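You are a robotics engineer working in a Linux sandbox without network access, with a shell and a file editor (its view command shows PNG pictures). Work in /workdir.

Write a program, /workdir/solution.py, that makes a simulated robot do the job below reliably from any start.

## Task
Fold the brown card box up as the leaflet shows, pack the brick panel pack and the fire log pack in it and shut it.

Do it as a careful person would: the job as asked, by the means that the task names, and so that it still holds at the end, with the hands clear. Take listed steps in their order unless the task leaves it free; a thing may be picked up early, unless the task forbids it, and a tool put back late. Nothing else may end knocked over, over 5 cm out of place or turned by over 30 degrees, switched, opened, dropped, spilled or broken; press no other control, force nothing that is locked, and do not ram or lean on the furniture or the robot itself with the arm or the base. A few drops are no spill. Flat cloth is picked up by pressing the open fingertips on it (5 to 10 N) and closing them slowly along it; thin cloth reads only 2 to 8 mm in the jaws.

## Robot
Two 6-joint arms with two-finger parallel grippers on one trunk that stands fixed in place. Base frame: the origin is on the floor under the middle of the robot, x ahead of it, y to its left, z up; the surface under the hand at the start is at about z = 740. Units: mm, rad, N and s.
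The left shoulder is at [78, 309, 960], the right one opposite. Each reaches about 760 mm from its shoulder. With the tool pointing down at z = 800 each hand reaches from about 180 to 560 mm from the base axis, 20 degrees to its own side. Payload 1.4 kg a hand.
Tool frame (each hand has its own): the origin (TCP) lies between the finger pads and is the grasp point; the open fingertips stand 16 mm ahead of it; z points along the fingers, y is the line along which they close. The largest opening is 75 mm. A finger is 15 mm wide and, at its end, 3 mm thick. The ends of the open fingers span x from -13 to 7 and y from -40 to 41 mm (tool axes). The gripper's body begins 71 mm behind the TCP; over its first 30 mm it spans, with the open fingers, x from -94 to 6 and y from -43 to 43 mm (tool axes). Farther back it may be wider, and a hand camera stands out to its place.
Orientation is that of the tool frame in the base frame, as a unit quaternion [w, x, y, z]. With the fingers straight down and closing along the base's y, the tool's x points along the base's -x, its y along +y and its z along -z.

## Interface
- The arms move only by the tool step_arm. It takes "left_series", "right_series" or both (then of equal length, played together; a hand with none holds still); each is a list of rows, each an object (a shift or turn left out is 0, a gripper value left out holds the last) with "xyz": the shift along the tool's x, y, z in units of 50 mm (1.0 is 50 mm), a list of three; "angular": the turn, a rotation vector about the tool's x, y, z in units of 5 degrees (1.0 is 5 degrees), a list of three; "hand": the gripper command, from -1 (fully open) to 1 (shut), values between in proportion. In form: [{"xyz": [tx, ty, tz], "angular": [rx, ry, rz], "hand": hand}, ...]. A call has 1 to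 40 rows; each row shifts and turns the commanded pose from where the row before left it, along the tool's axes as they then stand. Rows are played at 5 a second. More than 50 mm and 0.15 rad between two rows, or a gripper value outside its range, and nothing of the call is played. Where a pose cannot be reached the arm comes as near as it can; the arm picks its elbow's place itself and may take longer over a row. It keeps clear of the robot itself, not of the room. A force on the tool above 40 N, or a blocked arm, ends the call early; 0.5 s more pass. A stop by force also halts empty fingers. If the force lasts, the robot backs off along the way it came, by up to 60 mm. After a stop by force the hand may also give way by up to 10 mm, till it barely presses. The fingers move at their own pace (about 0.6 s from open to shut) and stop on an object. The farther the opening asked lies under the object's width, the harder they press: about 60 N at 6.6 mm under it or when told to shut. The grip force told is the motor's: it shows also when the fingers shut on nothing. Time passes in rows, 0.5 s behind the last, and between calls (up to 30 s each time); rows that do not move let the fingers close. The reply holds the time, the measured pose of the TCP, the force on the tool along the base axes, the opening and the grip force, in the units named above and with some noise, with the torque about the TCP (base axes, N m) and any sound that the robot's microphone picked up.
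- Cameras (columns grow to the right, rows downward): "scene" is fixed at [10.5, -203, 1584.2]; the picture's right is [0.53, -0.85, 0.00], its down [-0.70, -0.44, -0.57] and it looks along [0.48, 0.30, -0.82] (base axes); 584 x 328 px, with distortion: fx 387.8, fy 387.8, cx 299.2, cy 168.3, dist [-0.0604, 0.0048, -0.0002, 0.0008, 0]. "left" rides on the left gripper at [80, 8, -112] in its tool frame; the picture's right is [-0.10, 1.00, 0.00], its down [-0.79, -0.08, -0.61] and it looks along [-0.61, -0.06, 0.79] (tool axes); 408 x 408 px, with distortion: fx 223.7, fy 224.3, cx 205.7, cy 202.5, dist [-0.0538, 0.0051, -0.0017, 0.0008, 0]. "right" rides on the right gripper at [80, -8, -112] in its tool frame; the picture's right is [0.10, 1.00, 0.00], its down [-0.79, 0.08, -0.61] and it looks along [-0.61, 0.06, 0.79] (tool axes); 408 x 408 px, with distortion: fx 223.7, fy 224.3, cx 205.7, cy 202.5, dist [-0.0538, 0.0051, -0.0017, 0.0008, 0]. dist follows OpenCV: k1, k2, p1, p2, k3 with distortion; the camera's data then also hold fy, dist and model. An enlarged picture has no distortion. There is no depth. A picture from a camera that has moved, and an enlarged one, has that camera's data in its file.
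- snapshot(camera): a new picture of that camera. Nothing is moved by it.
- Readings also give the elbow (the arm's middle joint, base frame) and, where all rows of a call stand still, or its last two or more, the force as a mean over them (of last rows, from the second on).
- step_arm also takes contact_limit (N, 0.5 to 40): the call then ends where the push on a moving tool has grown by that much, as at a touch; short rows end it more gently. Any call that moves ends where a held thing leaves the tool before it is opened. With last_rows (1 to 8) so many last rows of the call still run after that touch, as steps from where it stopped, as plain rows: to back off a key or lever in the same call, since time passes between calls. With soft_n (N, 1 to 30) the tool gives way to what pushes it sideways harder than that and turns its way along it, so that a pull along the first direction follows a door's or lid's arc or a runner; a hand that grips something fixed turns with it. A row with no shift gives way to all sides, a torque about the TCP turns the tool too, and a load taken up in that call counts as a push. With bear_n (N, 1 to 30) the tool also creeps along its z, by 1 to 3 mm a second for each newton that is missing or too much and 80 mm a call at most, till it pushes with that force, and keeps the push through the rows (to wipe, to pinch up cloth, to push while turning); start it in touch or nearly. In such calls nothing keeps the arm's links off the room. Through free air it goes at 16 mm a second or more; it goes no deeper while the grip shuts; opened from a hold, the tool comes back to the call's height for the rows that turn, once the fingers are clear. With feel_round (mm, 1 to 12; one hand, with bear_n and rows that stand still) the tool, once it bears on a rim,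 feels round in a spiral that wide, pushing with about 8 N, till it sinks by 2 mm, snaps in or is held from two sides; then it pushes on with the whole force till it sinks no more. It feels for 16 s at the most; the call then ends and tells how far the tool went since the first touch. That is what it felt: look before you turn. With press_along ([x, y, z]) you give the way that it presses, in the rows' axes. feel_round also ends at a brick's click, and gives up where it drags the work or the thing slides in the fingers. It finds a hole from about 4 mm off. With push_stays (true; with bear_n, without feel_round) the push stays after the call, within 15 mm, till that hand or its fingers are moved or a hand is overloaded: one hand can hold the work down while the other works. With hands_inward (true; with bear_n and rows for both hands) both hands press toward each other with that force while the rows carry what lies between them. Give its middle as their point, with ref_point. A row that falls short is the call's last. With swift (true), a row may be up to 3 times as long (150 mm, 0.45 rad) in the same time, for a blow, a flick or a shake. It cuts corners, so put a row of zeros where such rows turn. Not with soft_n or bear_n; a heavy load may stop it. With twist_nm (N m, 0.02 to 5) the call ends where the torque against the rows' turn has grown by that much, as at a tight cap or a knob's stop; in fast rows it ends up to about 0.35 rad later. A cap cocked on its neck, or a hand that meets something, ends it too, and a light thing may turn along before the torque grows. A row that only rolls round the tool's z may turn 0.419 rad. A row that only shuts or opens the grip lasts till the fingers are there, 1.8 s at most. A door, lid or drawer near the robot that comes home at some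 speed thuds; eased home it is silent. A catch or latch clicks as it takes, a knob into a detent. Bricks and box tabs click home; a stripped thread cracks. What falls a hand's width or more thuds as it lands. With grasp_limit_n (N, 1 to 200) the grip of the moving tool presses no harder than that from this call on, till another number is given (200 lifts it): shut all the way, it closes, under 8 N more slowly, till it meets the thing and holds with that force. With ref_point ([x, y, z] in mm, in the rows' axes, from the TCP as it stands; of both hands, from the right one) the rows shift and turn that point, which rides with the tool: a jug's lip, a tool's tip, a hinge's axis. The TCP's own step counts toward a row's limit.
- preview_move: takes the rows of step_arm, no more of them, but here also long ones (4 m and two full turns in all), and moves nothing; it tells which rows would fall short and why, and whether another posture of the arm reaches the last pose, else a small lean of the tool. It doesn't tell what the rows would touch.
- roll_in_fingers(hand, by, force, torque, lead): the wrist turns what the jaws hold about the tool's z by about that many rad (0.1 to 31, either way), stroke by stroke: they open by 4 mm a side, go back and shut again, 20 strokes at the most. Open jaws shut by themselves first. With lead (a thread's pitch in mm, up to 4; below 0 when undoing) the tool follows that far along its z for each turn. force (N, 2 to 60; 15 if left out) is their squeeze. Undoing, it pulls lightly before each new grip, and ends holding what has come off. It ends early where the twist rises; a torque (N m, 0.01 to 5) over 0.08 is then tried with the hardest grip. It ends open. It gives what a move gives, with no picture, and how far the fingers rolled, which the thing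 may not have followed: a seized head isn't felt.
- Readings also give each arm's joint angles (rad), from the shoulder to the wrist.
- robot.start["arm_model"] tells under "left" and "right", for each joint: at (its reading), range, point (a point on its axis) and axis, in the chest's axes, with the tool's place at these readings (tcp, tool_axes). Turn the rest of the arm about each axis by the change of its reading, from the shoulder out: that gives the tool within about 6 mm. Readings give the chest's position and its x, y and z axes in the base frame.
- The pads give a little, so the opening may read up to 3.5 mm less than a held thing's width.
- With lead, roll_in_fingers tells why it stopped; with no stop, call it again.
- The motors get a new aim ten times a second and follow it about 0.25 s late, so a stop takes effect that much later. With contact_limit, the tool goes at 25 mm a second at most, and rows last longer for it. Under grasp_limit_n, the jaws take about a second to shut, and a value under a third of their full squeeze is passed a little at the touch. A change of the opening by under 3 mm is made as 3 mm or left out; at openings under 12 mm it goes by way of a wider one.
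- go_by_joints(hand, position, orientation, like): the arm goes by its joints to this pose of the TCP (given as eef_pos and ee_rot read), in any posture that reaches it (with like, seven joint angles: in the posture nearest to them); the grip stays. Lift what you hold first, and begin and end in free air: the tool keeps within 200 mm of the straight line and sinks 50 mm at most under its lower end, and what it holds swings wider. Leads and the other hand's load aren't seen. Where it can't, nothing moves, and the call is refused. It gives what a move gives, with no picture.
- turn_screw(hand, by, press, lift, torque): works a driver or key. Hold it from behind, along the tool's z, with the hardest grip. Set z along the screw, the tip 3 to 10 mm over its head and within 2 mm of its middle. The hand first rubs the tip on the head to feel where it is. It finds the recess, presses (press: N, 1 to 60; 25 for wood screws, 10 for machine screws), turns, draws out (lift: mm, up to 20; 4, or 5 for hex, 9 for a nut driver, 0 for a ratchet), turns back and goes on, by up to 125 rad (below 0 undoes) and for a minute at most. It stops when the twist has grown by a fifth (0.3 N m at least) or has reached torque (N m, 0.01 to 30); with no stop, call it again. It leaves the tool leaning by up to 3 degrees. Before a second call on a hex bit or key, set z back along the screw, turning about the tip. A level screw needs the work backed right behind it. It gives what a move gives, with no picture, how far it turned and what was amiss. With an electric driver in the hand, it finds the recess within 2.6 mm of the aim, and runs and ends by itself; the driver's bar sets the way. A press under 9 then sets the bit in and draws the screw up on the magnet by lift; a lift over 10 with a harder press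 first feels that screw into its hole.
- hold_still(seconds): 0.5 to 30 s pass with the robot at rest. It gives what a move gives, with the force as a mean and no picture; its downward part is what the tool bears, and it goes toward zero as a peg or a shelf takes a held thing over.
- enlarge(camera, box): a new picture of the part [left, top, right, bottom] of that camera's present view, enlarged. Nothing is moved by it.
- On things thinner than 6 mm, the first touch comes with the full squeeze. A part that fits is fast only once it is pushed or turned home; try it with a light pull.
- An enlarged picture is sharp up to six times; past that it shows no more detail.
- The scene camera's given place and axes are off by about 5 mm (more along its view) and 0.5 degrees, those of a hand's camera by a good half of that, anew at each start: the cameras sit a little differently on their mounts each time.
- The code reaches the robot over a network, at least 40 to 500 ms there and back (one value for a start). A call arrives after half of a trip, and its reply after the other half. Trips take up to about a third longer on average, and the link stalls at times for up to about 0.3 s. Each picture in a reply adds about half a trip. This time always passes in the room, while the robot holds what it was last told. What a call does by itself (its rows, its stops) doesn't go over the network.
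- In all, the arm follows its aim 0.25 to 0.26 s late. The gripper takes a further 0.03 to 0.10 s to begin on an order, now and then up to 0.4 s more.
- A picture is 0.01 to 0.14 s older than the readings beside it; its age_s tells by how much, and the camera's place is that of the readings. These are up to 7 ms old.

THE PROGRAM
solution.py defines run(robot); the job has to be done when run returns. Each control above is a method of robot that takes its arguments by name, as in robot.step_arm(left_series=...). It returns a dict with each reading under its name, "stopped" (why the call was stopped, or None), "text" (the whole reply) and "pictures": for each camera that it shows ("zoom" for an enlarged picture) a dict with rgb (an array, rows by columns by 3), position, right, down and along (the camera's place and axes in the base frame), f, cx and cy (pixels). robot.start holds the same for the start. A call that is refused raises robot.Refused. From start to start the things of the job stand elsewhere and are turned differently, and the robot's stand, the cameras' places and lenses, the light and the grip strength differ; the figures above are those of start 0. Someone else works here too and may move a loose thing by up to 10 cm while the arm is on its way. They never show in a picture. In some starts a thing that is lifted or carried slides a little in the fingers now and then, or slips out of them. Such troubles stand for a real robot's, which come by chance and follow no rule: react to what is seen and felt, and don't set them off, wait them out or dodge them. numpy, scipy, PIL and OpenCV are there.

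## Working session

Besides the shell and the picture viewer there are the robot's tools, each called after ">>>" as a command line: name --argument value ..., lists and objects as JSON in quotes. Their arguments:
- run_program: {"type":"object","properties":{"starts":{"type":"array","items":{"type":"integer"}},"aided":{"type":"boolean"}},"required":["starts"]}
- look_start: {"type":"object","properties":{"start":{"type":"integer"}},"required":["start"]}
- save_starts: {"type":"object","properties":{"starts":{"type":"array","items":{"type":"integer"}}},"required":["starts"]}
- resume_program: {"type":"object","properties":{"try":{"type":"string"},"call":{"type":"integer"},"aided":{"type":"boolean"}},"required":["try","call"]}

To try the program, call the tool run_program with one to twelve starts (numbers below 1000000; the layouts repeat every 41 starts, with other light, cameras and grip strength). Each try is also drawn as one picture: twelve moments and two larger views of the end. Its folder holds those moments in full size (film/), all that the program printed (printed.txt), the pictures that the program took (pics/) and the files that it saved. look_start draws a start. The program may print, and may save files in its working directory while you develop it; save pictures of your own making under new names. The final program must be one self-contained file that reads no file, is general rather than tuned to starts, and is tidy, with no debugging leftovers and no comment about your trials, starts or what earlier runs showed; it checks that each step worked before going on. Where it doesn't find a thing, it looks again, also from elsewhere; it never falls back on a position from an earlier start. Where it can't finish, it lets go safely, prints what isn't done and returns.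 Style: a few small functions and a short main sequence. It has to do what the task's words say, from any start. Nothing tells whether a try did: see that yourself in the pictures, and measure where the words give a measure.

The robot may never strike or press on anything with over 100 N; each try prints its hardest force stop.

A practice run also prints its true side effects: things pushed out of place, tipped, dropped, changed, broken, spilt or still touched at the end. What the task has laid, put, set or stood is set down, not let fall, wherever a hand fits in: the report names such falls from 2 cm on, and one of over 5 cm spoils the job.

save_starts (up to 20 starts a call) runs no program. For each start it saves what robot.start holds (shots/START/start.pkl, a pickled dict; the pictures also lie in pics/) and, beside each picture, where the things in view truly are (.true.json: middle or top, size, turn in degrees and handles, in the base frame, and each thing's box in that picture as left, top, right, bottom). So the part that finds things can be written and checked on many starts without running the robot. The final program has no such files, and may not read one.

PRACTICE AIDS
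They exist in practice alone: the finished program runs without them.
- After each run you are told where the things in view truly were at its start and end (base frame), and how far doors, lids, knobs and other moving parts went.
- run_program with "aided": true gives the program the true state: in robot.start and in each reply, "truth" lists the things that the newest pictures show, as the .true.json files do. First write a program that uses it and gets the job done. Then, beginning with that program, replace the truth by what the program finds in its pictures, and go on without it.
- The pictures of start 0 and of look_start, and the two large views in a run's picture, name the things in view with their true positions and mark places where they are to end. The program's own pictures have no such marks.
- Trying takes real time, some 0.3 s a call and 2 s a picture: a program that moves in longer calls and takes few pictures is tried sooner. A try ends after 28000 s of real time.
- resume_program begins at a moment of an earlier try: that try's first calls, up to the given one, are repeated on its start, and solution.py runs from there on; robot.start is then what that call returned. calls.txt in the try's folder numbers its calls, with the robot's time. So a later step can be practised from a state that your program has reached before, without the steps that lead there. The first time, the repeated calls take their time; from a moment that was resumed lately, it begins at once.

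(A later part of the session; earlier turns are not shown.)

```bash
cd /workdir && ls && ls src dev runs && wc -l src/* dev/* && cat src/00_head.py src/05_model.py src/08_hand.py
```

```text
__pycache__
dev
dry.sh
geo0.py
lg.sh
mk.sh
off.sh
pics
runs
shots
solution.py
src
start0
dev:
base0.py
base1.py
e1.py
e10.py
e2.py
e3.py
e4.py
e5.py
e6.py
e7.py
e8.py
e9.py
fake.py
flatfit.py
harness.py
kin.py
model.py
plot.py
s1.py
s2.py
sheet.py
v1.py

runs:
002_start0
003_start0
004_start0
005_start0
006_start0
006_start14
006_start15
007_start0
008_start0
009_start0
010_start0
011_start0
012_start0
013_start0
014_start0
015_start0
016_start0
017_start0
018_start0

src:
00_head.py
05_model.py
08_hand.py
10_arm.py
20_cell.py
30_calib.py
50_fold.py
   53 src/00_head.py
   68 src/05_model.py
   23 src/08_hand.py
  193 src/10_arm.py
   25 src/20_cell.py
  133 src/30_calib.py
   65 src/50_fold.py
   32 dev/base0.py
   61 dev/base1.py
   16 dev/e1.py
   10 dev/e10.py
   18 dev/e2.py
   20 dev/e3.py
   19 dev/e4.py
    5 dev/e5.py
   28 dev/e6.py
   29 dev/e7.py
   29 dev/e8.py
   35 dev/e9.py
   83 dev/fake.py
   46 dev/flatfit.py
   67 dev/harness.py
   21 dev/kin.py
   49 dev/model.py
   11 dev/plot.py
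   34 dev/s1.py
   41 dev/s2.py
   10 dev/sheet.py
   16 dev/v1.py
 1240 total
"""Fold the card box as the leaflet shows, pack the two packs and shut the lid. Units: mm, N, s; angles in degrees
unless they are joint angles or rotation vectors (rad)."""
import cv2
import numpy as np
from scipy.optimize import least_squares
from scipy.spatial.transform import Rotation as Rot

TABLE = 740.0
UP = np.array([0.0, 0.0, 1.0])
DOWN = np.diag([-1.0, 1.0, -1.0])       # the tool pointing straight down, its camera toward the robot
TIP = np.array([0.0, 0.0, 16.0])        # the end of the shut fingers in the tool frame


class Failed(Exception):
    """A step did not work and could not be made good."""


def vec(*values):
    return np.array(values, float)


def unit(v):
    return v / (np.linalg.norm(v, axis=-1, keepdims=True) + 1e-12)


def rmat(v):
    return cv2.Rodrigues(np.asarray(v, float))[0]


def rvec(R):
    return Rot.from_matrix(R).as_rotvec()


def rx(angle):
    return rmat([np.radians(angle), 0, 0])


def ry(angle):
    return rmat([0, np.radians(angle), 0])


def rz(angle):
    return rmat([0, 0, np.radians(angle)])


def cosd(angle):
    return np.cos(np.radians(angle))


def sind(angle):
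    return np.sin(np.radians(angle))


THICK = 2.8


def mirrored(half):
    return half + [(u, -v) for u, v in half[::-1]]


def box_panels():
    """name: (parent, a point of the crease, its axis, outline); u runs from the front wall to the lid, v to the left."""
    panels = {
        'floor': (None, (0, 0), (0, 0), mirrored([(-64, 76.5), (64, 76.5)])),
        'front': ('floor', (-64, 0), (0, 1), mirrored([(-115, 77), (-64, 77)])),
        'top': ('front', (-115, 0), (0, 1), mirrored([(-122, 73.5), (-115, 73.5)])),
        'inner': ('top', (-122, 0), (0, 1), mirrored([(-170, 24), (-173, 26.5), (-173, 57.5), (-170, 60),
                                                       (-170, 70.5), (-122, 73.5)])),
        'back': ('floor', (64, 0), (0, -1), mirrored([(64, 76.3), (115, 76.3)])),
        'lid': ('back', (115, 0), (0, -1), mirrored([(115, 72.3), (233, 72.3)])),
        'tuck': ('lid', (233, 0), (0, -1), mirrored([(233, 66.5), (275.5, 55)]))}
    ear = [(61, 79.5), (119.4, 79.5), (119.4, 114.8), (100, 125.2), (61, 125.2)]
    wing = [(121.3, 72), (226, 72), (210, 114.3), (168, 114.3), (153, 106.2), (139.7, 97.8), (130.5, 89.8), (124.4, 81.3)]
    for s, name in ((1, 'left'), (-1, 'right')):
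        panels[name + ' side'] = ('floor', (0, 76.5 * s), (s, 0), [(u, v * s) for u, v in
                                                                    [(-61, 76.5), (61, 76.5), (61, 127.3), (-61, 127.3)]])
        panels[name + ' front ear'] = (name + ' side', (-61, 0), (0, 1), [(-u, v * s) for u, v in ear])
        panels[name + ' back ear'] = (name + ' side', (61, 0), (0, -1), [(u, v * s) for u, v in ear])
        panels[name + ' wing'] = ('lid', (0, 72 * s), (s, 0), [(u, v * s) for u, v in wing])
    return panels


PANELS = box_panels()
SLOTS = [[(-59, 23.5 * s), (-54.5, 23.5 * s), (-54.5, 60 * s), (-59, 60 * s)] for s in (1, -1)]


def panel_frames(angles):
    """name: (R, t) that takes the panel from the flat blank to its place in the box frame."""
    frames = {'floor': (np.eye(3), np.zeros(3))}
    for name, (parent, point, axis, _) in PANELS.items():
        if parent:
            (R, t), point = frames[parent], vec(*point, THICK / 2)
            turn = rmat(vec(*axis, 0) * np.radians(angles.get(name, 0)))
            frames[name] = (R @ turn, t + R @ (point - turn @ point))
    return frames


def crease(name, angles, along=0):
    """A point of the panel's crease, and the way in which the panel points when flat and when folded square."""
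    parent, point, axis, _ = PANELS[name]
    R, t = panel_frames(angles)[parent]
    return R @ (vec(*point, THICK / 2) + along * np.abs(vec(*axis, 0))) + t, R @ np.cross(UP, vec(*axis, 0)), R @ UP


def project(pic, P, pose=None):
    pos, R = pose if pose is not None else cam_pose(pic)
    d = (P - pos) @ R
    z = np.maximum(d[..., 2], 1e-3)
    x, y = d[..., 0] / z, d[..., 1] / z
    if 'dist' in pic:
        k1, k2, p1, p2 = pic['dist'][:4]
        r2 = np.minimum(x * x + y * y, 4.0)
        g = 1 + k1 * r2 + k2 * r2 * r2
        x, y = x * g + 2 * p1 * x * y + p2 * (r2 + 2 * x * x), y * g + p1 * (r2 + 2 * y * y) + 2 * p2 * x * y
    return np.stack([pic['f'] * x + pic['cx'], pic.get('fy', pic['f']) * y + pic['cy']], -1)


def cam_pose(pic):
    return np.array(pic['position']), Rot.from_matrix(np.array([pic['right'], pic['down'], pic['along']]).T).as_matrix()


def block(xs, ys, zs):
    return np.array([(x, y, z) for x in xs for y in ys for z in zs], float)


def hand_solids(opening):
    """The hand as convex pieces, in tool axes from the tip."""
    sections = [(0, -5, 3), (-26, -29, 6), (-48, -50, 15), (-65, -93, 23.5), (-82, -93, 23.5)]   # z, least x, thickness
    solids = [np.vstack([block((x, 6.5), (s * opening / 2, s * (opening / 2 + t)), (z,)) for z, x, t in pair])
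              for s in (1, -1) for pair in zip(sections, sections[1:])]
    return solids + [block((-90, 7), (-44, 44), (-78, -102)), block((-93, -15), (-29, 29), (-102, -160))]




def tool(lean_x=0, lean_y=0, roll=0):
    """Tool axes: rolled from DOWN, then with the wrist leaning by so much toward x and y."""
    return rmat(np.radians(vec(-lean_y, lean_x, 0))) @ rz(roll) @ DOWN


def foremost(R, way, y=(-3, 3)):
    """The corner of the fingers' end that lies foremost along the way, from the tip."""
    corners = block((-5, 6.5), y, (0,)) @ R.T
    return corners[np.argmax(corners @ way)]
```

```bash
cd /workdir && cat src/10_arm.py src/20_cell.py
```

```text
# ---------------------------------------------------------------- arms

JOINTS = [0, 1, 3, 4, 5, 6]
STIFFNESS = vec(80, 80, 80, 10, 10, 10) * 1000          # N mm / rad
SLACK = np.radians([0.16, 0.03, 0, 0.08, 0.12, 0.12])   # half the play between a motor and its link
DEAD_BAND = np.radians([0.5, 1.3, 0.9, 0.75, 0.8, 0.6])  # first guess of how far friction keeps a joint from its aim


class Arm:
    """One arm: its kinematics, its calibration, and rows that make up for the friction in its joints."""

    def __init__(self, cell, side, start):
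        self.cell, self.side, self.sign = cell, side, 1 if side == 'left' else -1
        model, chest = start['arm_model'][side], np.array(start['chest position'])
        self.rest = np.array(model['at'])[JOINTS]
        self.limits = np.array(model['range'])[JOINTS]
        self.points = np.array(model['point'])[JOINTS] + chest
        self.axes = unit(np.array(model['axis'])[JOINTS])
        self.rest_R = Rot.from_matrix(np.array(model['tool_axes']).T).as_matrix()
        self.rest_tip = np.array(model['tcp']) + chest + self.rest_R @ TIP
        position, R = cam_pose(start['pictures'][side])
        self.mount = (self.rest_R.T @ (position - self.rest_tip), self.rest_R.T @ R)
        self.offset = np.zeros(6)                       # true joint angles less the readings
        self.base = (np.zeros(3), np.eye(3))            # how the arm's foot is truly shifted and tilted
        self.lag = np.array([-DEAD_BAND, DEAD_BAND])    # aim less reading after a move backward, forward
        self.goal = self.rest.copy()                    # where the joints are meant to be (as read)
        self.aim = self.rest.copy()                     # where they are told to be
        self.way = np.zeros(6)                          # the way in which each joint last went
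        self.turned = self.rest.copy()                  # where it began to go that way
        self.load = np.zeros(6)                         # how far its aim lies beyond its goal, to push
        self.grip = 75.0

    def fk(self, q):
        """Tip, tool axes, and a point and the axis of each joint."""
        R, t, points, axes = np.eye(3), np.zeros(3), [], []
        for point, axis, turn in zip(self.points, self.axes, q - self.rest):
            points.append(R @ point + t)
            axes.append(R @ axis)
            Ri = rmat(axis * turn)
            t, R = t + R @ (point - Ri @ point), R @ Ri
        return R @ self.rest_tip + t, R @ self.rest_R, np.array(points), np.array(axes)

    def truly(self, q):
        """What fk gives, for the arm as it truly stands at these readings."""
        sag = vec(0, 0.007 * np.sin(q[1]), 0, 0.013 * np.sin(q[1:4].sum()) * np.sin(q[4]), 0, 0)
        tip, R, points, axes = self.fk(q + self.offset + sag)
        foot, (shift, tilt) = self.points[0], self.base
        return foot + shift + tilt @ (tip - foot), tilt @ R, foot + shift + (points - foot) @ tilt.T, axes @ tilt.T

    def ik(self, p, R, q, margin=0.06):
        """Joint readings near q that truly put the tip at (p, R), and by how many mm they miss it."""
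        low, high = self.limits[:, 0] + margin, self.limits[:, 1] - margin
        low[2] = 0.42
        for _ in range(40):
            tip, axes_now, points, axes = self.truly(q)
            error = np.r_[p - tip, 150 * cv2.Rodrigues(R @ axes_now.T)[0].ravel()]
            if np.linalg.norm(error) < 0.05:
                break
            J = np.vstack([np.cross(axes, tip - points).T, 150 * axes.T])
            step = np.linalg.solve(J.T @ J + 30 * np.eye(6), J.T @ error)
            before, q = q, np.clip(q + step * min(1, 0.5 / np.abs(step).max()), low, high)
            if np.abs(q - before).max() < 1e-4:
                break
        return q, np.linalg.norm(error)

    def joints(self):
        motors = np.array(self.cell.last[self.side + '_joint angles'])[JOINTS]
        return np.clip(self.turned, motors - SLACK, motors + SLACK)

    def pose(self):
        return self.truly(self.joints())[:2]

    def meant(self):
        return self.truly(self.goal)[:2]

    def camera(self, q):
        tip, R = self.truly(q)[:2]
        return tip + R @ self.mount[0], R @ self.mount[1]

    def line(self, poses, pace):
        """Joint goals along straight lines through the poses, pace mm apart."""
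        (p0, R0), q, goals = self.meant(), self.goal, []
        for p, R in poses:
            R = R0 if R is None else R
            turn = rvec(R0.T @ R)
            n = int(max(1, np.ceil(np.linalg.norm(p - p0) / pace), np.ceil(np.linalg.norm(turn) / min(0.1, pace / 150))))
            for s in np.arange(1, n + 1) / n:
                q, miss = self.ik(p0 + (p - p0) * s, R0 @ rmat(turn * s), q)
                if miss > 3:
                    raise Failed(f'the {self.side} arm cannot reach {np.round(p)}')
                goals.append(q)
            p0, R0 = p, R
        return goals

    def sweep(self, q, pace=35):
        """Joint goals on the straight way in joint space to q, easing out."""
        poses = [self.fk(self.goal + (q - self.goal) * s)[:2] for s in np.linspace(0, 1, 9)]
        length = max(max(np.linalg.norm(b[0] - a[0]) / pace, np.linalg.norm(rvec(a[1].T @ b[1])) / 0.1)
                     for a, b in zip(poses, poses[1:])) * 8
        shares = np.arange(1, int(length) + 2) / (int(length) + 1)
        shares = np.r_[shares[:-1], 1 - shares[0] / 3, 1]
        return [self.goal + (q - self.goal) * s for s in shares]

    def row(self, aim):
        (p0, R0), (p1, R1) = self.fk(self.aim)[:2], self.fk(aim)[:2]
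        self.aim = aim
        return {'xyz': list(R0.T @ (p1 - R1 @ TIP - p0 + R0 @ TIP) / 50), 'angular': list(np.degrees(rvec(R0.T @ R1)) / 5)}

    def rows(self, goals, push=None):
        """Rows that take the joints through the goals, led by the friction's lag, pushing with the force `push`."""
        rows = []
        for q in goals:
            tip, _, points, axes = self.truly(q)
            load = np.zeros(6) if push is None else np.cross(axes, tip - points) @ push / STIFFNESS
            step, strain = q - self.goal, load - self.load
            way = np.where(np.abs(step) > 4e-4, np.sign(step), np.where(np.abs(strain) > 2e-3, np.sign(strain), self.way))
            self.turned, self.way, self.load = np.where(way != self.way, self.goal, self.turned), way, load
            lead = load + self.lag.mean(0) + way * (self.lag[1] - self.lag[0]) / 2
            aim = np.clip(q + lead, self.limits[:, 0] + 0.02, self.limits[:, 1] - 0.02)
            start, (p0, R0), (p1, R1) = self.aim, self.fk(self.aim)[:2], self.fk(aim)[:2]
            n = 1 + int(max(np.linalg.norm(p1 - p0) / 46, np.linalg.norm(rvec(R0.T @ R1)) / 0.14))
            rows += [self.row(start + (aim - start) * (i + 1) / n) for i in range(n)]
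            self.goal = q
        return rows

    def run(self, goals, push=None, grip=None, rest=1):
        self.cell.play({self: self.with_grip(self.rows(goals, push), grip)}, rest)

    def with_grip(self, rows, grip=None):
        if grip is not None:
            self.grip = grip
            rows = rows or [{}]
            rows[0]['hand'] = float(np.clip(1 - grip / 37.5, -1, 1))
        return rows

    def learn(self):
        """After a move through free air: note how far each joint lags its aim."""
        lag = self.aim - self.joints()
        for j in np.flatnonzero(self.way):
            k = int(self.way[j] > 0)
            guess = self.way[j] * DEAD_BAND[j]
            self.lag[k, j] += 0.7 * (np.clip(lag[j], guess - 0.02, guess + 0.02) - self.lag[k, j])

    def settle(self, tolerance=1.2, tries=4):
        """In free air: nudge the joints till the tip is where it is meant to be."""
        goal = self.goal
        for _ in range(tries):
            self.learn()
            if np.linalg.norm(self.pose()[0] - self.meant()[0]) < tolerance:
                break
            now = self.joints()
            self.goal = np.where(np.abs(goal - now) > 0.0015, now, goal)
            self.run([goal], rest=2)

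    def move(self, *poses, pace=12, push=None, grip=None, settle=False):
        self.run(self.line(poses, pace), push, grip)
        if settle:
            self.settle()

    def travel(self, p, R, grip=None, settle=True):
        q, miss = self.ik(p, R, self.goal)
        if miss > 3:
            raise Failed(f'the {self.side} arm cannot reach {np.round(p)}')
        self.run(self.sweep(q), grip=grip, rest=2)
        if settle:
            self.settle()



    def reaches(self, poses):
        q = self.rest
        for p, R in poses:
            q, miss = self.ik(p, R, q, margin=0.16)
            if miss > 0.5:
                return False
        return True

    def follow(self, steps, pace=12, rest=1):
        """Go through (position, axes, force[, opening]) of the box frame in one call."""
        cell, rows = self.cell, []
        for p, R, push, *grip in steps:
            goals = self.line([(cell.at(*p), None if R is None else cell.turn @ R)], pace)
            rows += self.with_grip(self.rows(goals, cell.turn @ push), *grip)
        self.cell.play({self: rows}, rest)

    def insist(self, way, force, most):
        """Push harder along the way till the tip is where it is meant to be; tells how far short it stays."""
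        (tip, _, points, axes), way = self.truly(self.goal), self.cell.turn @ way
        give = np.sum((np.cross(axes, tip - points) @ way) ** 2 / STIFFNESS)
        while (short := (tip - self.pose()[0]) @ way) > 1.5 and force < most:
            force = min(most, force + max(0.5, short / give))
            self.run([self.goal], push=way * force, rest=2)
        return short
class Cell:
    """The robot with both arms, its last readings, and the place of the box."""

    def __init__(self, robot):
        self.robot, self.last = robot, robot.start
        self.left, self.right = Arm(self, 'left', robot.start), Arm(self, 'right', robot.start)
        self.arms = (self.left, self.right)
        self.angles = dict.fromkeys(PANELS, 0.0)

    def play(self, series, rest=1):
        count = max(len(rows) for rows in series.values()) + rest
        series = {arm: rows + [{'xyz': [0, 0, 0]}] * (count - len(rows)) for arm, rows in series.items()}
        for i in range(0, count, 40):
            self.last = self.robot.step_arm(**{arm.side + '_series': rows[i:i + 40] for arm, rows in series.items()})

    def snapshot(self, camera):
        return self.robot.snapshot(camera=camera)['pictures'][camera]

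    def at(self, *p):
        return self.origin + self.turn @ vec(*p)

    def local(self, p):
        return (p - self.origin) @ self.turn
```

```bash
cd /workdir && cat src/30_calib.py src/50_fold.py
```

```text
# ---------------------------------------------------------------- calibration on the flat blank

def flat_outline(step=4):
    """Points on the outline of the flat blank, their outward normals, and whether they face open table."""
    sheet = np.zeros((2400, 4000), np.uint8)
    outlines = [panel[3] for panel in PANELS.values()]
    for outline, value in [(o, 1) for o in outlines] + [(o, 0) for o in SLOTS]:
        cv2.fillPoly(sheet, [np.round((np.array(outline) + [190, 150]) * 8).astype(np.int32)], value)

    def card(p):
        return sheet[int((p[1] + 150) * 8), int((p[0] + 190) * 8)]

    points, normals, clear = [], [], []
    for outline in outlines + SLOTS:
        for a, b in zip(np.array(outline, float), np.roll(outline, -1, 0)):
            count, normal = int(np.linalg.norm(b - a) / step), unit(vec(b[1] - a[1], a[0] - b[0]))
            for p in a + np.outer((np.arange(count) + 0.5) / max(count, 1), b - a):
                if card(p - normal) != card(p + normal):
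                    out = normal if card(p - normal) else -normal
                    points.append([*p, THICK])
                    normals.append([*out, 0])
                    clear.append(not card(p + 6 * out))
    return np.array(points), np.array(normals), np.array(clear)


FLAT = flat_outline()


def brownness(rgb):
    rgb = rgb.astype(np.float32)
    return (rgb[..., 0] - rgb[..., 2]) / (rgb.sum(-1) + 30)


def own_hand_mask(pic, arm):
    mask = np.zeros(pic['rgb'].shape[:2], np.uint8)
    for solid in hand_solids(arm.grip):
        solid = np.c_[solid[:, :2], np.maximum(solid[:, 2], -125)]
        cv2.fillConvexPoly(mask, cv2.convexHull(project(pic, solid, arm.mount).clip(-999, 999).astype(np.int32)), 1)
    return cv2.dilate(mask, np.ones((15, 15)))


def sample(image, xy, interpolation=cv2.INTER_LINEAR):
    xy = xy.astype(np.float32)
    return cv2.remap(image, xy[..., 0], xy[..., 1], interpolation, borderMode=cv2.BORDER_REPLICATE)


def fit_flat(pic, pose, hidden, radii=(30, 22, 14, 8, 5, 3, 2, 2)):
    """The camera's pose in the frame of the flat blank, its square-root information, and the share of edges found."""
    points, normals, clear = FLAT
    rgb = pic['rgb'].astype(np.float32)
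    coarse = cv2.GaussianBlur(brownness(rgb), (0, 0), 0.7)
    fine = cv2.GaussianBlur(rgb[..., 0] - rgb[..., 2], (0, 0), 0.6) / 400

    def moved(x):
        return pose[0] + x[:3], rmat(x[3:]) @ pose[1]

    x = np.zeros(6)
    for radius in radii:
        uv = project(pic, points, moved(x))
        along = project(pic, points + np.cross(normals, UP), moved(x)) - uv
        out = unit(np.c_[along[:, 1], -along[:, 0]])
        out *= np.sign(((project(pic, points + normals, moved(x)) - uv) * out).sum(1))[:, None]
        seen = (uv > 3).all(1) & (uv < np.array(fine.shape[::-1]) - 4).all(1) & (clear | (radius < 6))
        seen &= ((points - moved(x)[0]) @ moved(x)[1][:, 2] > 20) & (sample(hidden, uv[None], cv2.INTER_NEAREST)[0] == 0)
        steps = np.arange(-radius - 1, radius + 1.1, 0.25)
        grid = uv[:, None] + steps[None, :, None] * out[:, None]
        profile = sample(coarse if radius > 2 else fine, grid)
        drop = (profile[:, :-8] - profile[:, 8:]) * (sample(hidden, grid, cv2.INTER_NEAREST)[:, 4:-4] == 0)
        best = np.argmax(drop * (1 - 0.4 * np.abs(steps[4:-4]) / radius), 1)
        use = seen & (drop[np.arange(len(best)), best] > 0.03)
        if use.sum() < 25:
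            return None
        target = uv + steps[4:-4][best, None] * out

        def misfit(x):
            return np.r_[((project(pic, points[use], moved(x)) - target[use]) * out[use]).sum(1), x[:3] / 20, x[3:] / 0.08]

        result = least_squares(misfit, x, loss='cauchy', f_scale=max(0.4, radius / 5), x_scale=[1, 1, 1, .005, .005, .005])
        x = result.x
    return moved(x), np.sum(np.abs(misfit(x)[:-6]) < 0.8), seen.sum()


def solve_calibration(cell, looks):
    """Joint offsets, camera mounts and arm feet that best explain the looks (arm, joints, camera in the box frame)."""
    mounts = [arm.mount for arm in cell.arms]
    origin, turn = cell.origin, cell.turn
    spread = np.r_[(0.3, 0.3, 0.002) if getattr(cell, 'trust', 0) else (30, 30, 0.1),
                   np.tile([.015, .02, .03, .035, .035, .03, 2, 2, 2, .005, .005, .005, 6, 6, 6, .01, .01], 2)]

    def misfit(x):
        y = x * spread
        cell.origin, cell.turn = origin + [y[0], y[1], 0], rmat(UP * y[2]) @ turn
        for arm, mount, z in zip(cell.arms, mounts, y[3:].reshape(2, -1)):
            arm.offset, arm.mount, arm.base = z[:6], (mount[0] + z[6:9], rmat(z[9:12]) @ mount[1]), (z[12:15], rmat([*z[15:], 0]))
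        errors = [x]
        for arm, q, (position, R) in looks:
            p, axes = arm.camera(q)
            lever = -arm.mount[0] @ arm.mount[1]
            errors += [(p + axes @ lever - cell.at(*position + R @ lever)) / 0.6, rvec(axes @ (cell.turn @ R).T) / 0.004]
        return np.concatenate(errors)

    result = least_squares(misfit, np.zeros(len(spread)))
    return misfit(result.x)[len(spread):].reshape(-1, 6)


def park(arm):
    s = 1 if arm.side == 'left' else -1
    arm.travel(vec(290, 330 * s, 990), ry(-15) @ DOWN, settle=False)


def calibrate(cell):
    looks = []
    for arm, other, s in ((cell.left, cell.right, 1), (cell.right, cell.left, -1)):
        park(other)
        heading = np.degrees(np.arctan2(*(cell.origin - arm.points[0])[1::-1]))
        for u, v, z, *attitude in [(0, 0, 130, -20, 0, 0), (60, 40, 70, -12, 33, 40), (-40, 60, 60, -10, -28, -40),
                                   (60, -40, 60, -10, 0, -70), (-30, -40, 60, -45, 0, 0), (0, 40, 50, 0, 10, 70)]:
            p, R = cell.at(u, v, z), rz(heading) @ tool(*attitude)
            if arm.ik(p, R, arm.goal)[1] > 1:
                continue
            arm.travel(p, R, grip=0)
            cell.last = cell.robot.hold_still(seconds=0.6)
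            pic = cell.snapshot(arm.side)
            position, axes = arm.camera(arm.joints())
            fit = fit_flat(pic, (cell.local(position), cell.turn.T @ axes), own_hand_mask(pic, arm))
            if fit and fit[1] > max(60, 0.6 * fit[2]):
                looks.append((arm, arm.joints(), fit[0]))
    res = solve_calibration(cell, looks)
    cell.looks = looks
    log('calib rms', res.std(0), [(np.degrees(a.offset), a.mount[0], a.base[0]) for a in cell.arms], cell.origin, np.degrees(rvec(cell.turn)))
    park(cell.right)




# ---------------------------------------------------------------- folding

def attitude(arm, points, options):
    """The first of these tool axes (box frame) with which the arm reaches all the points."""
    cell = arm.cell
    for R in options:
        if arm.reaches([(cell.at(*p), cell.turn @ R) for p in points]):
            return R
    raise Failed(f'the {arm.side} arm cannot reach the box at {np.round(points[0])}')


def go(arm, p, R, height, grip=0):
    """Up to that height, over, and down to the point p of the box frame."""
    cell = arm.cell
    rise(arm, height)
    arm.travel(cell.at(*p[:2], height), cell.turn @ R, grip=grip, settle=False)
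    arm.move((cell.at(*p), None), pace=20, settle=True)


def rise(arm, height):
    p = arm.meant()[0]
    if p[2] < TABLE + height - 1:
        arm.move((p + UP * min(10, TABLE + height - p[2]), None), (vec(*p[:2], TABLE + height), None), pace=20)


def hold(arm, u, v, R, height=75, force=20):
    """Press the shut fingers on the card."""
    p = vec(u, v, THICK - foremost(R, -UP)[2])
    go(arm, p + 7 * UP, R, height)
    arm.follow([(p, None, -UP * f) for f in (1, force / 2, force)], pace=4)


def lift(arm, hinge, out, length, R, height=75, top=70, squeeze=7):
    """Raise a flap that lies flat: the pad of one open finger presses on its edge and swings it up."""
    cell = arm.cell
    y = 20 * np.sign(R[:, 1] @ out)
    hinge = vec(*hinge[:2], 0) - foremost(R, -UP, (y,)) + UP * 3 * abs(R[2, 1])
    go(arm, hinge + out * (length + 5) + 5 * UP, R, height, grip=40)
    arm.follow([(hinge + out * (length + 5), None, -UP * down) for down in (1, 5)], pace=3, rest=2)
    hinge[2] = cell.local(arm.pose()[0])[2]
    for inward, down in ((4, 1.5), (2, 6), (squeeze, 6)):
        arm.follow([(hinge + out * length, None, -out * inward - UP * down)], pace=2, rest=2)
    seat = cell.local(arm.pose()[0]) - hinge - out * length
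    steps = []
    for a in range(10, top + 1, 10):
        along, across = out * cosd(a) + UP * sind(a), UP * cosd(a) - out * sind(a)
        steps.append((hinge + along * length, None, across * min(a / 4, 3.5) - along * squeeze))
    arm.follow(steps, pace=50, rest=0)
    end = cell.local(arm.pose()[0]) - hinge
    log('   seat', seat, 'end r %.1f a %.0f' % (np.hypot(end @ out, end[2]), np.degrees(np.arctan2(end[2], end @ out))))
    return (cell.local(arm.meant()[0]) - hinge - end) @ along < 10 and end @ out > 0


def swing(arm, hinge, flat, square, radius, first, last, R, force, most):
    """Push a flap round its crease with the shut fingers, from the first angle to the last."""
    steps = []
    for a in np.linspace(first, last, int(abs(last - first) / 8) + 2):
        across = square * cosd(a) - flat * sind(a)
        p = hinge + radius * (flat * cosd(a) + square * sind(a)) - across * (THICK / 2 + foremost(R, across) @ across)
        steps.append((p, R, across * force * min(1, abs(a - first) / 50)))
    arm.follow(steps)
    if most:
        return arm.insist(across, force, most)
```

```bash
cd /workdir && cat dev/harness.py dev/fake.py dev/s1.py dev/s2.py mk.sh lg.sh dry.sh off.sh
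```

```text
import pickle, os, sys, time, copy
np.set_printoptions(suppress=True, precision=1, linewidth=220)
LOG=open('log.txt','w') if '/runs/' in os.getcwd() else sys.stdout
def log(*a): print(*a,file=LOG,flush=True)
SH={'left side':'LS','right side':'RS','left front ear':'LF','right front ear':'RF','left back ear':'LB','right back ear':'RB','front wall':'FW','wall top':'WT','inner wall':'IW','back wall':'BW','lid':'LID','left lid wing':'LW','right lid wing':'RW','lid flap':'TF'}
def tru(r):
    o=[];b=''
    for t in r.get('truth',[]):
        n=t['name']
        if n=='brown card box': b=f"box({t['centre'][0]:.0f},{t['centre'][1]:.0f},{t['centre'][2]:.0f};{t['yaw']+90:.0f}" +(f" tilt{t['tilt']})" if t['tilt'] else ')')
        elif 'now' in t and abs(t['now'])>0.6: n=n[15:]; o.append(f"{SH.get(n,n)}={t['now']:.0f}")
    return b+' '+' '.join(sorted(o))
class Spy:
    def __init__(s,robot): s._r=robot; s.start=robot.start; s.Refused=robot.Refused; s.n=0; s.cell=None; s.pics=[]; s.truth=robot.start.get('truth'); s.verbose=True
    def __getattr__(s,name):
        def f(**kw):
            r=getattr(s._r,name)(**kw); s.n+=1; c=s.cell
            if r.get('truth'): s.truth=r['truth']
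            ex=' | '.join(l for l in r['text'].split('\n') if not l.startswith(('left_','right_','chest','time','left joints','right joints','taken')))
            if name in('snapshot','enlarge'):
                pic=list(r['pictures'].values())[0]; cam=kw['camera']
                arms={a.side:dict(q=a.joints(),pose=a.pose(),cam=a.camera(a.joints()),grip=a.grip) for a in c.arms} if c else None
                s.pics.append((cam,pic,arms,r.get('truth'),(getattr(c,'origin',None),getattr(c,'turn',None),dict(getattr(c,'angles',{})))))
                if s.verbose: log(f'  #{s.n} pic{len(s.pics)}',cam,tru(r))
            elif 'time' in r and c is not None:
                old=c.last; c.last=r; o=f"#{s.n} {r['time']:.0f}s"
                for a in c.arms:
                    if a.side+'_series' in kw or name!='step_arm':
                        p,R=a.pose(); pm,Rm=a.meant(); T=getattr(c,'turn',np.eye(3)); loc=c.local(p) if hasattr(c,'origin') else p
                        o+=f" {a.side[0].upper()}{loc} e{(p-pm)@T}"+(f" w{r[a.side+'_gripper_width']}" if 1<a.grip<74 or r[a.side+'_gripper_width']>1 and a.grip<1 else '')
                        if s.verbose==2: o+=f" F{np.array(r[a.side+'_force'])@T} lag{np.degrees(a.aim-a.joints())}"
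                if s.verbose or ex or r['stopped']: log(o,tru(r),ex)
            return r
        return f
    def save(s): pickle.dump(s.pics,open('out.pkl','wb'))
def freeze(c):
    d={k:v for k,v in c.__dict__.items() if k not in('robot','left','right','arms','last','looks')}
    return d,[{k:v for k,v in a.__dict__.items() if k!='cell'} for a in c.arms]
def checkpoint(c,name):
    if not isinstance(c.robot,Spy): return
    pickle.dump((c.robot.n,freeze(c),{k:v for k,v in c.last.items() if k!='pictures'}),open(f'ck_{name}.pkl','wb')); log(f'== checkpoint {name} call {c.robot.n}')
def thaw(robot,path):
    n,(d,arms),last=pickle.load(open(path,'rb')); c=Cell.__new__(Cell); c.__dict__.update(d); c.robot=robot; c.last=last
    c.arms=[]
    for a in arms: A=Arm.__new__(Arm); A.__dict__.update(a); A.cell=c; c.arms.append(A)
    c.left,c.right=c.arms=tuple(c.arms)
    if robot is not None: robot.n=n
    return c
def truth_frame(c):
    for t in c.robot.truth:
        if t['name']=='brown card box': c.origin=vec(*t['centre'][:2],TABLE); c.turn=rz(t['yaw']+90)
def run(robot):
    spy=Spy(robot); c=thaw(spy,CK) if CK else Cell(spy); spy.cell=c
    try: experiment(c)
    except Exception:
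        import traceback; log(traceback.format_exc()[-900:])
    finally: spy.save()
LONG={'left side':'left side','right side':'right side','front wall':'front','wall top':'top','inner wall':'inner','back wall':'back','lid':'lid','lid flap':'tuck','left lid wing':'left wing','right lid wing':'right wing'}
def sync(c,pose=True,**expect):
    """dev: take pose and angles from the truth"""
    if 'Fake' in type(c.robot._r).__name__:
        c.angles.update({k.replace('_',' '):v for k,v in expect.items()}); return
    if pose: truth_frame(c)
    for t in c.robot.truth:
        n=t['name'][15:]
        if 'now' in t and t['name'].startswith('brown card box'): c.angles[LONG.get(n,n)]=t['now']
def note(c,s): log('  >',s,f"#{c.robot.n}",tru({'truth':c.robot.truth}))
_rows=Arm.rows
def rows_(self,goals,push=None):
    self.__dict__.setdefault('_t',[]).extend(goals); return _rows(self,goals,push)
Arm.rows=rows_; Arm.trace=property(lambda s:s.__dict__.setdefault('_t',[])); Arm.learn=lambda s:None
class Fake:
    class Refused(Exception): pass
    def __init__(s,start,cell=None):
        s.start=start; s.r={k:v for k,v in (cell.last if cell else start).items() if k!='pictures'}; s.r['text']=''; s.r['stopped']=None
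        s.arms={k:Arm(None,k,start) for k in('left','right')}
        s.aim={k:(getattr(cell,k).aim.copy() if cell else a.rest.copy()) for k,a in s.arms.items()}
        for a in s.arms.values(): a.truly=a.fk
    def step_arm(s,**kw):
        r=dict(s.r); c=s.spy.cell; s.g={k:r[k+'_gripper_width'] for k in s.arms}
        for A in c.arms:
            if not hasattr(A,'now'): A.now=A.goal
        n=max(len(kw.get(k+'_series') or []) for k in s.arms)
        G={A.side:A.trace[:] for A in c.arms}
        for i in range(max(map(len,G.values()))):
            for A in c.arms:
                if i<len(G[A.side]): A.now=G[A.side][i]
                s.g[A.side]=A.grip
            clearance(s)
        for A in c.arms: A.trace.clear()
        for k,a in s.arms.items():
            rows=kw.get(k+'_series') or []
            assert len(rows)<=40
            q=np.array(r[k+'_joint angles'])
            for row in rows:
                p,R=a.fk(s.aim[k])[:2]; p=p-R@TIP; d=np.array(row.get('xyz',[0,0,0]))*50; w=np.radians(np.array(row.get('angular',[0,0,0]))*5)
                assert np.linalg.norm(d)<=50 and np.linalg.norm(w)<=0.15,(d,w)
                p,R=p+R@d,R@rmat(w); s.aim[k],m=a.ik(p+R@TIP,R,s.aim[k],0)
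                if m>1: log('FAKE miss',k,m)
                q[JOINTS]=getattr(c,k).goal
                if 'hand' in row: r[k+'_gripper_width']=round((1-row['hand'])*37.5,1)
            r[k+'_joint angles']=list(q)
        r['time']+=0.5+0.2*max(len(kw.get(k+'_series') or []) for k in s.arms); s.r=r
        return r
    def hold_still(s,**kw): return s.r
    def snapshot(s,camera): return dict(s.r,pictures={camera:s.start['pictures'][camera]})
    def enlarge(s,camera,box): return dict(s.r,pictures={'zoom':s.start['pictures'][camera]})
from scipy.spatial import cKDTree
def cloud(opening):
    rng=np.random.default_rng(0); P=[]
    for S in hand_solids(opening)+[block((60,108),(-30,30),(-112,-160)),block((-20,80),(-8,8),(-140,-160))]:
        for i in range(len(S)):
            for j in range(i): P.append(np.linspace(S[i],S[j],int(np.linalg.norm(S[i]-S[j])/7)+2))
    return np.vstack(P)
_cl={}
def body(a,q,g):
    g=int(round(g/5)*5)
    if g not in _cl: _cl[g]=cloud(g)
    p,R,pts,_=a.truly(q); H=_cl[g]@R.T+p
    links=np.vstack([np.linspace(pts[i],pts[i+1],12) for i in (1,2,3)]+[np.linspace(pts[4],p+R@vec(-44,0,-150),5)])
    return H,_cl[g],links
def boxcloud(c):
    P=[];N=[]
    for n,(R,t) in panel_frames(c.angles).items():
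        o=np.array(PANELS[n][3],float); E=np.vstack([np.linspace(a,b,int(np.linalg.norm(a-b)/4)+2) for a,b in zip(o,np.roll(o,-1,0))]); E=np.vstack([E,(E+E.mean(0))/2])
        P.append((np.c_[E,np.full(len(E),1.4)]@R.T+t)@c.turn.T+c.origin); N+=[n]*len(E)
    return np.vstack(P),N
WORST={}
def clearance(f):
    c=f.spy.cell
    if not hasattr(c,'origin'): return
    B={a.side:body(a,a.now,f.g[a.side]) for a in c.arms}
    (H1,_,L1),(H2,_,L2)=B.values(); t1,t2=cKDTree(H1),cKDTree(H2)
    d={'hands':min(t1.query(H2)[0].min(),t1.query(L2)[0].min()-36,t2.query(L1)[0].min()-36,cKDTree(L1).query(L2)[0].min()-72)}
    P,N=boxcloud(c); T=cKDTree(P)
    for k,(H,loc,L) in B.items():
        hi=loc[:,2]<-55; dd,ii=T.query(H[hi]); j=dd.argmin(); d[f'{k}{"cam" if loc[hi][j,0]>20 else ""}-{N[ii[j]]}']=dd[j]
        d[k+'-table']=H[hi,2].min()-TABLE
    for k,v in d.items(): WORST[k]=min(WORST.get(k,999),v)
_note=note
def note(c,s):
    log('  >',s,{k:int(v) for k,v in WORST.items() if v<(30 if k=='hands' else 12)}); WORST.clear()
_Spy=Spy
class Spy(_Spy):
    def __init__(s,r): super().__init__(r); r.spy=s
import json,glob,re
_n=int(re.search(r'start(\d+)',CK).group(1)) if CK else int(os.environ.get('S',0))
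_st=pickle.load(open(f'/workdir/shots/{_n}/start.pkl','rb'))
_t=json.load(open(glob.glob(f'/workdir/shots/{_n}/pics/*scene*.true.json')[0])); _st['truth']=_t if isinstance(_t,list) else _t['things']
os.chdir('/tmp'); run(Fake(_st,thaw(None,CK) if CK else None))
def side(c,arm,other):
    s=arm.sign; name=arm.side+' side'
    hold(other,0,-35*s,attitude(other,[vec(0,-35*s,0),vec(0,-35*s,75)],[tool(-k,-17*s,0) for k in (12,20,30)]))
    note(c,'hold')
    h,f,q=crease(name,c.angles)
    R=attitude(arm,[h+f*60,h+UP*80],[tool(-k,6*s) for k in (0,10,20,30)])
    for _ in range(4):
        ok=lift(arm,h,f,50.8,R); note(c,f'lift {ok}'); rise(arm,85); sync(c,**{name:35})
        if ok: break
    assert c.angles[name]>15
    R=attitude(arm,[h+f*60,h-f*35+UP*80],[tool(-k,20*s) for k in (0,10,20,30)])
    go(arm,h+f*62+UP*8,R,85)
    short=swing(arm,h,f,q,42,12,137,R,3,6); note(c,f'over {short:.1f}')
    swing(arm,h,f,q,42,137,60,R,0,0); sync(c,**{name:77}); note(c,'rest'); rise(arm,80)
def ears(c,arm,other):
    s=arm.sign
    for end in ('front','back'):
        name=f'{arm.side} {end} ear'
        h,f,q=crease(name,c.angles,s*106)
        R=attitude(arm,[h+f*50,h+q*50+UP*50,h+f*50+UP*50],[tool(-k,25*s) for k in (0,10,20,30,35)])
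        go(arm,h+f*45-q*14,R,80)
        short=swing(arm,h,f,q,45,-12,160,R,1.5,3); note(c,f'{name} over {short:.1f}')
        swing(arm,h,f,q,45,160,75,R,0,0); sync(c,**{name:90}); rise(arm,80); note(c,'rest')
def away(arm):
    rise(arm,90); arm.travel(vec(300,230*arm.sign,900),tool(0,10*arm.sign),settle=False)
def experiment(c):
    truth_frame(c); c.trust=1; c.robot.verbose=False
    if 'Fake' not in type(c.robot._r).__name__ and not CK: calibrate(c); checkpoint(c,'calib')
    for a in c.arms: a.__dict__.setdefault('load',np.zeros(6))
    L,R=c.arms
    away(R); side(c,R,L); away(L); side(c,L,R); checkpoint(c,'sides')
    ears(c,L,R); away(R); away(L)
    hold(L,0,35,tool(-12,17)); ears(c,R,L); away(R); away(L); checkpoint(c,'ears')
    c.snapshot('scene')
def away(arm):
    rise(arm,90); arm.travel(vec(300,230*arm.sign,900),tool(0,10*arm.sign),settle=False)
def ear(c,arm,end):
    s=arm.sign; name=f'{arm.side} {end} ear'; side=arm.side+' side'
    front=end=='front'
    R=tool(-28,22*s,-35*s) if front else attitude(arm,[vec(105,s*60,70),vec(105,s*110,70)],[tool(-k,15*s,-25*s) for k in (0,5,10,15,20)])
    steps=[]
    for a in range(-40,(140 if front else 130)+1,10):
        h,f,q=crease(name,{side:75+8*cosd(a) if front else 72+18*cosd(a)},s*(91 if front else 105))
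        t=q*cosd(a)-f*sind(a); p=h+38*(f*cosd(a)+q*sind(a))-t*(1.4+foremost(R,t)@t); p[2]=max(p[2],12)
        steps.append((p,R,t*1.5*np.clip(a/30,0,1)))
    go(arm,steps[0][0],R,80)
    for i in range(0,len(steps),5):
        arm.follow(steps[i:i+5]); note(c,f'{name} {-40+10*min(i+4,len(steps)-1)} e{c.local(arm.pose()[0])-c.local(arm.meant()[0])}')
    arm.follow([(p,R,0*UP) for p,R,_ in steps[::-1][:9]]); rise(arm,85); sync(c,**{name:70}); note(c,'rest')
def front(c,arm,other):
    s=arm.sign
    hold(other,32,-25*s,attitude(other,[vec(35,-25*s,0),vec(35,-25*s,80)],[tool(8,-k*s,90*s) for k in (25,30)]),height=85); note(c,'hold'); checkpoint(c,'holdF')
    R=tool(-6,10*s,-90*s)
    for _ in range(3):
        ok=lift(arm,vec(-118,0,0),vec(-1,0,0),52,R,top=60); note(c,f'lift {ok}'); rise(arm,90); sync(c,top=15,inner=15); note(c,'rest')
        if ok: break
    c.snapshot(other.side); c.snapshot('scene')
    R=lambda k:tool(-k,20*s,-90*s)
    go(arm,vec(-182,0,10),R(25),90); checkpoint(c,'under')
    F=lambda f,a:f*vec(cosd(a),0,sind(a))
    for seg in ([(-160,18,25,F(1,60)),(-135,35,25,F(2,50))],[(-110,55,22,F(2,30)),(-90,68,20,F(2.5,10))],[(-65,72,15,F(3,0)),(-45,74,12,F(3.5,-25))],[(-28,68,12,F(4,-55)),(-19,54,10,F(4,-85))]):
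        arm.follow([(vec(u,0,z),R(k),f) for u,z,k,f in seg]); sync(c,False,front=80,top=40,inner=40); note(c,f'{seg[-1][:2]} e{c.local(arm.pose()[0])-c.local(arm.meant()[0])}')
    c.snapshot('scene'); checkpoint(c,'over')
    for a in (0,20,40,60,75,85):
        pad=vec(-57+38*cosd(a)+1.4*sind(a),0,52.4-38*sind(a)+1.4*cosd(a)); g=pad[0]+69
        arm.follow([(pad-vec(g/2,0,0),R(0),-UP*4*cosd(a),g)],rest=2); note(c,f'{a} w{c.last[arm.side+"_gripper_width"]} e{c.local(arm.pose()[0])-c.local(arm.meant()[0])}')
    for N in (15,30,60):
        c.last=c.robot.step_arm(**{arm.side+'_series':[{'hand':1},{},{},{},{}]},grasp_limit_n=N); arm.grip=0; note(c,f'pinch {N} w{c.last[arm.side+"_gripper_width"]}')
    arm.run([arm.goal],grip=30,rest=3); note(c,'open'); rise(arm,90); note(c,'up'); c.snapshot('scene'); c.snapshot(arm.side)
def experiment(c):
    c.robot.verbose=False; L,R=c.arms
    if 'sides' in CK:
        ear(c,L,'front'); ear(c,L,'back'); away(R); away(L)
        hold(L,0,35,tool(-12,17)); ear(c,R,'front'); ear(c,R,'back'); away(R); away(L); checkpoint(c,'ears'); c.snapshot('scene')
    front(c,R,L); away(R); away(L); checkpoint(c,'front')
#!/bin/bash
# mk.sh experiment.py [run-prefix checkpoint-name]
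cd /workdir
CK=None
if [ -n "$2" ]; then D=$(ls -d /workdir/runs/$2* | tail -1); CK="'$D/ck_$3.pkl'"; echo "$(basename $D) $(grep "checkpoint $3 " $D/log.txt)"; fi
{ cat src/*.py; echo "CK=$CK"; cat dev/harness.py; cat $1; } > solution.py
python3 -m py_compile solution.py
#!/bin/bash
cat $(ls -d /workdir/runs/$1* | tail -1)/log.txt | sed -E 's/\[ +/[/g; s/ +/ /g; s/ \]/]/g'
#!/bin/bash
cd /workdir; cat solution.py dev/fake.py > /tmp/dry_$$.py; python3 /tmp/dry_$$.py | sed -E 's/\[ +/[/g; s/ +/ /g; s/ \]/]/g'; rm /tmp/dry_$$.py
#!/bin/bash
# run a script offline with the library
cd /workdir; { cat src/*.py; echo "CK=None"; cat dev/harness.py dev/plot.py; cat "$@"; } > /tmp/off_$$.py; python3 /tmp/off_$$.py; rm /tmp/off_$$.py
```

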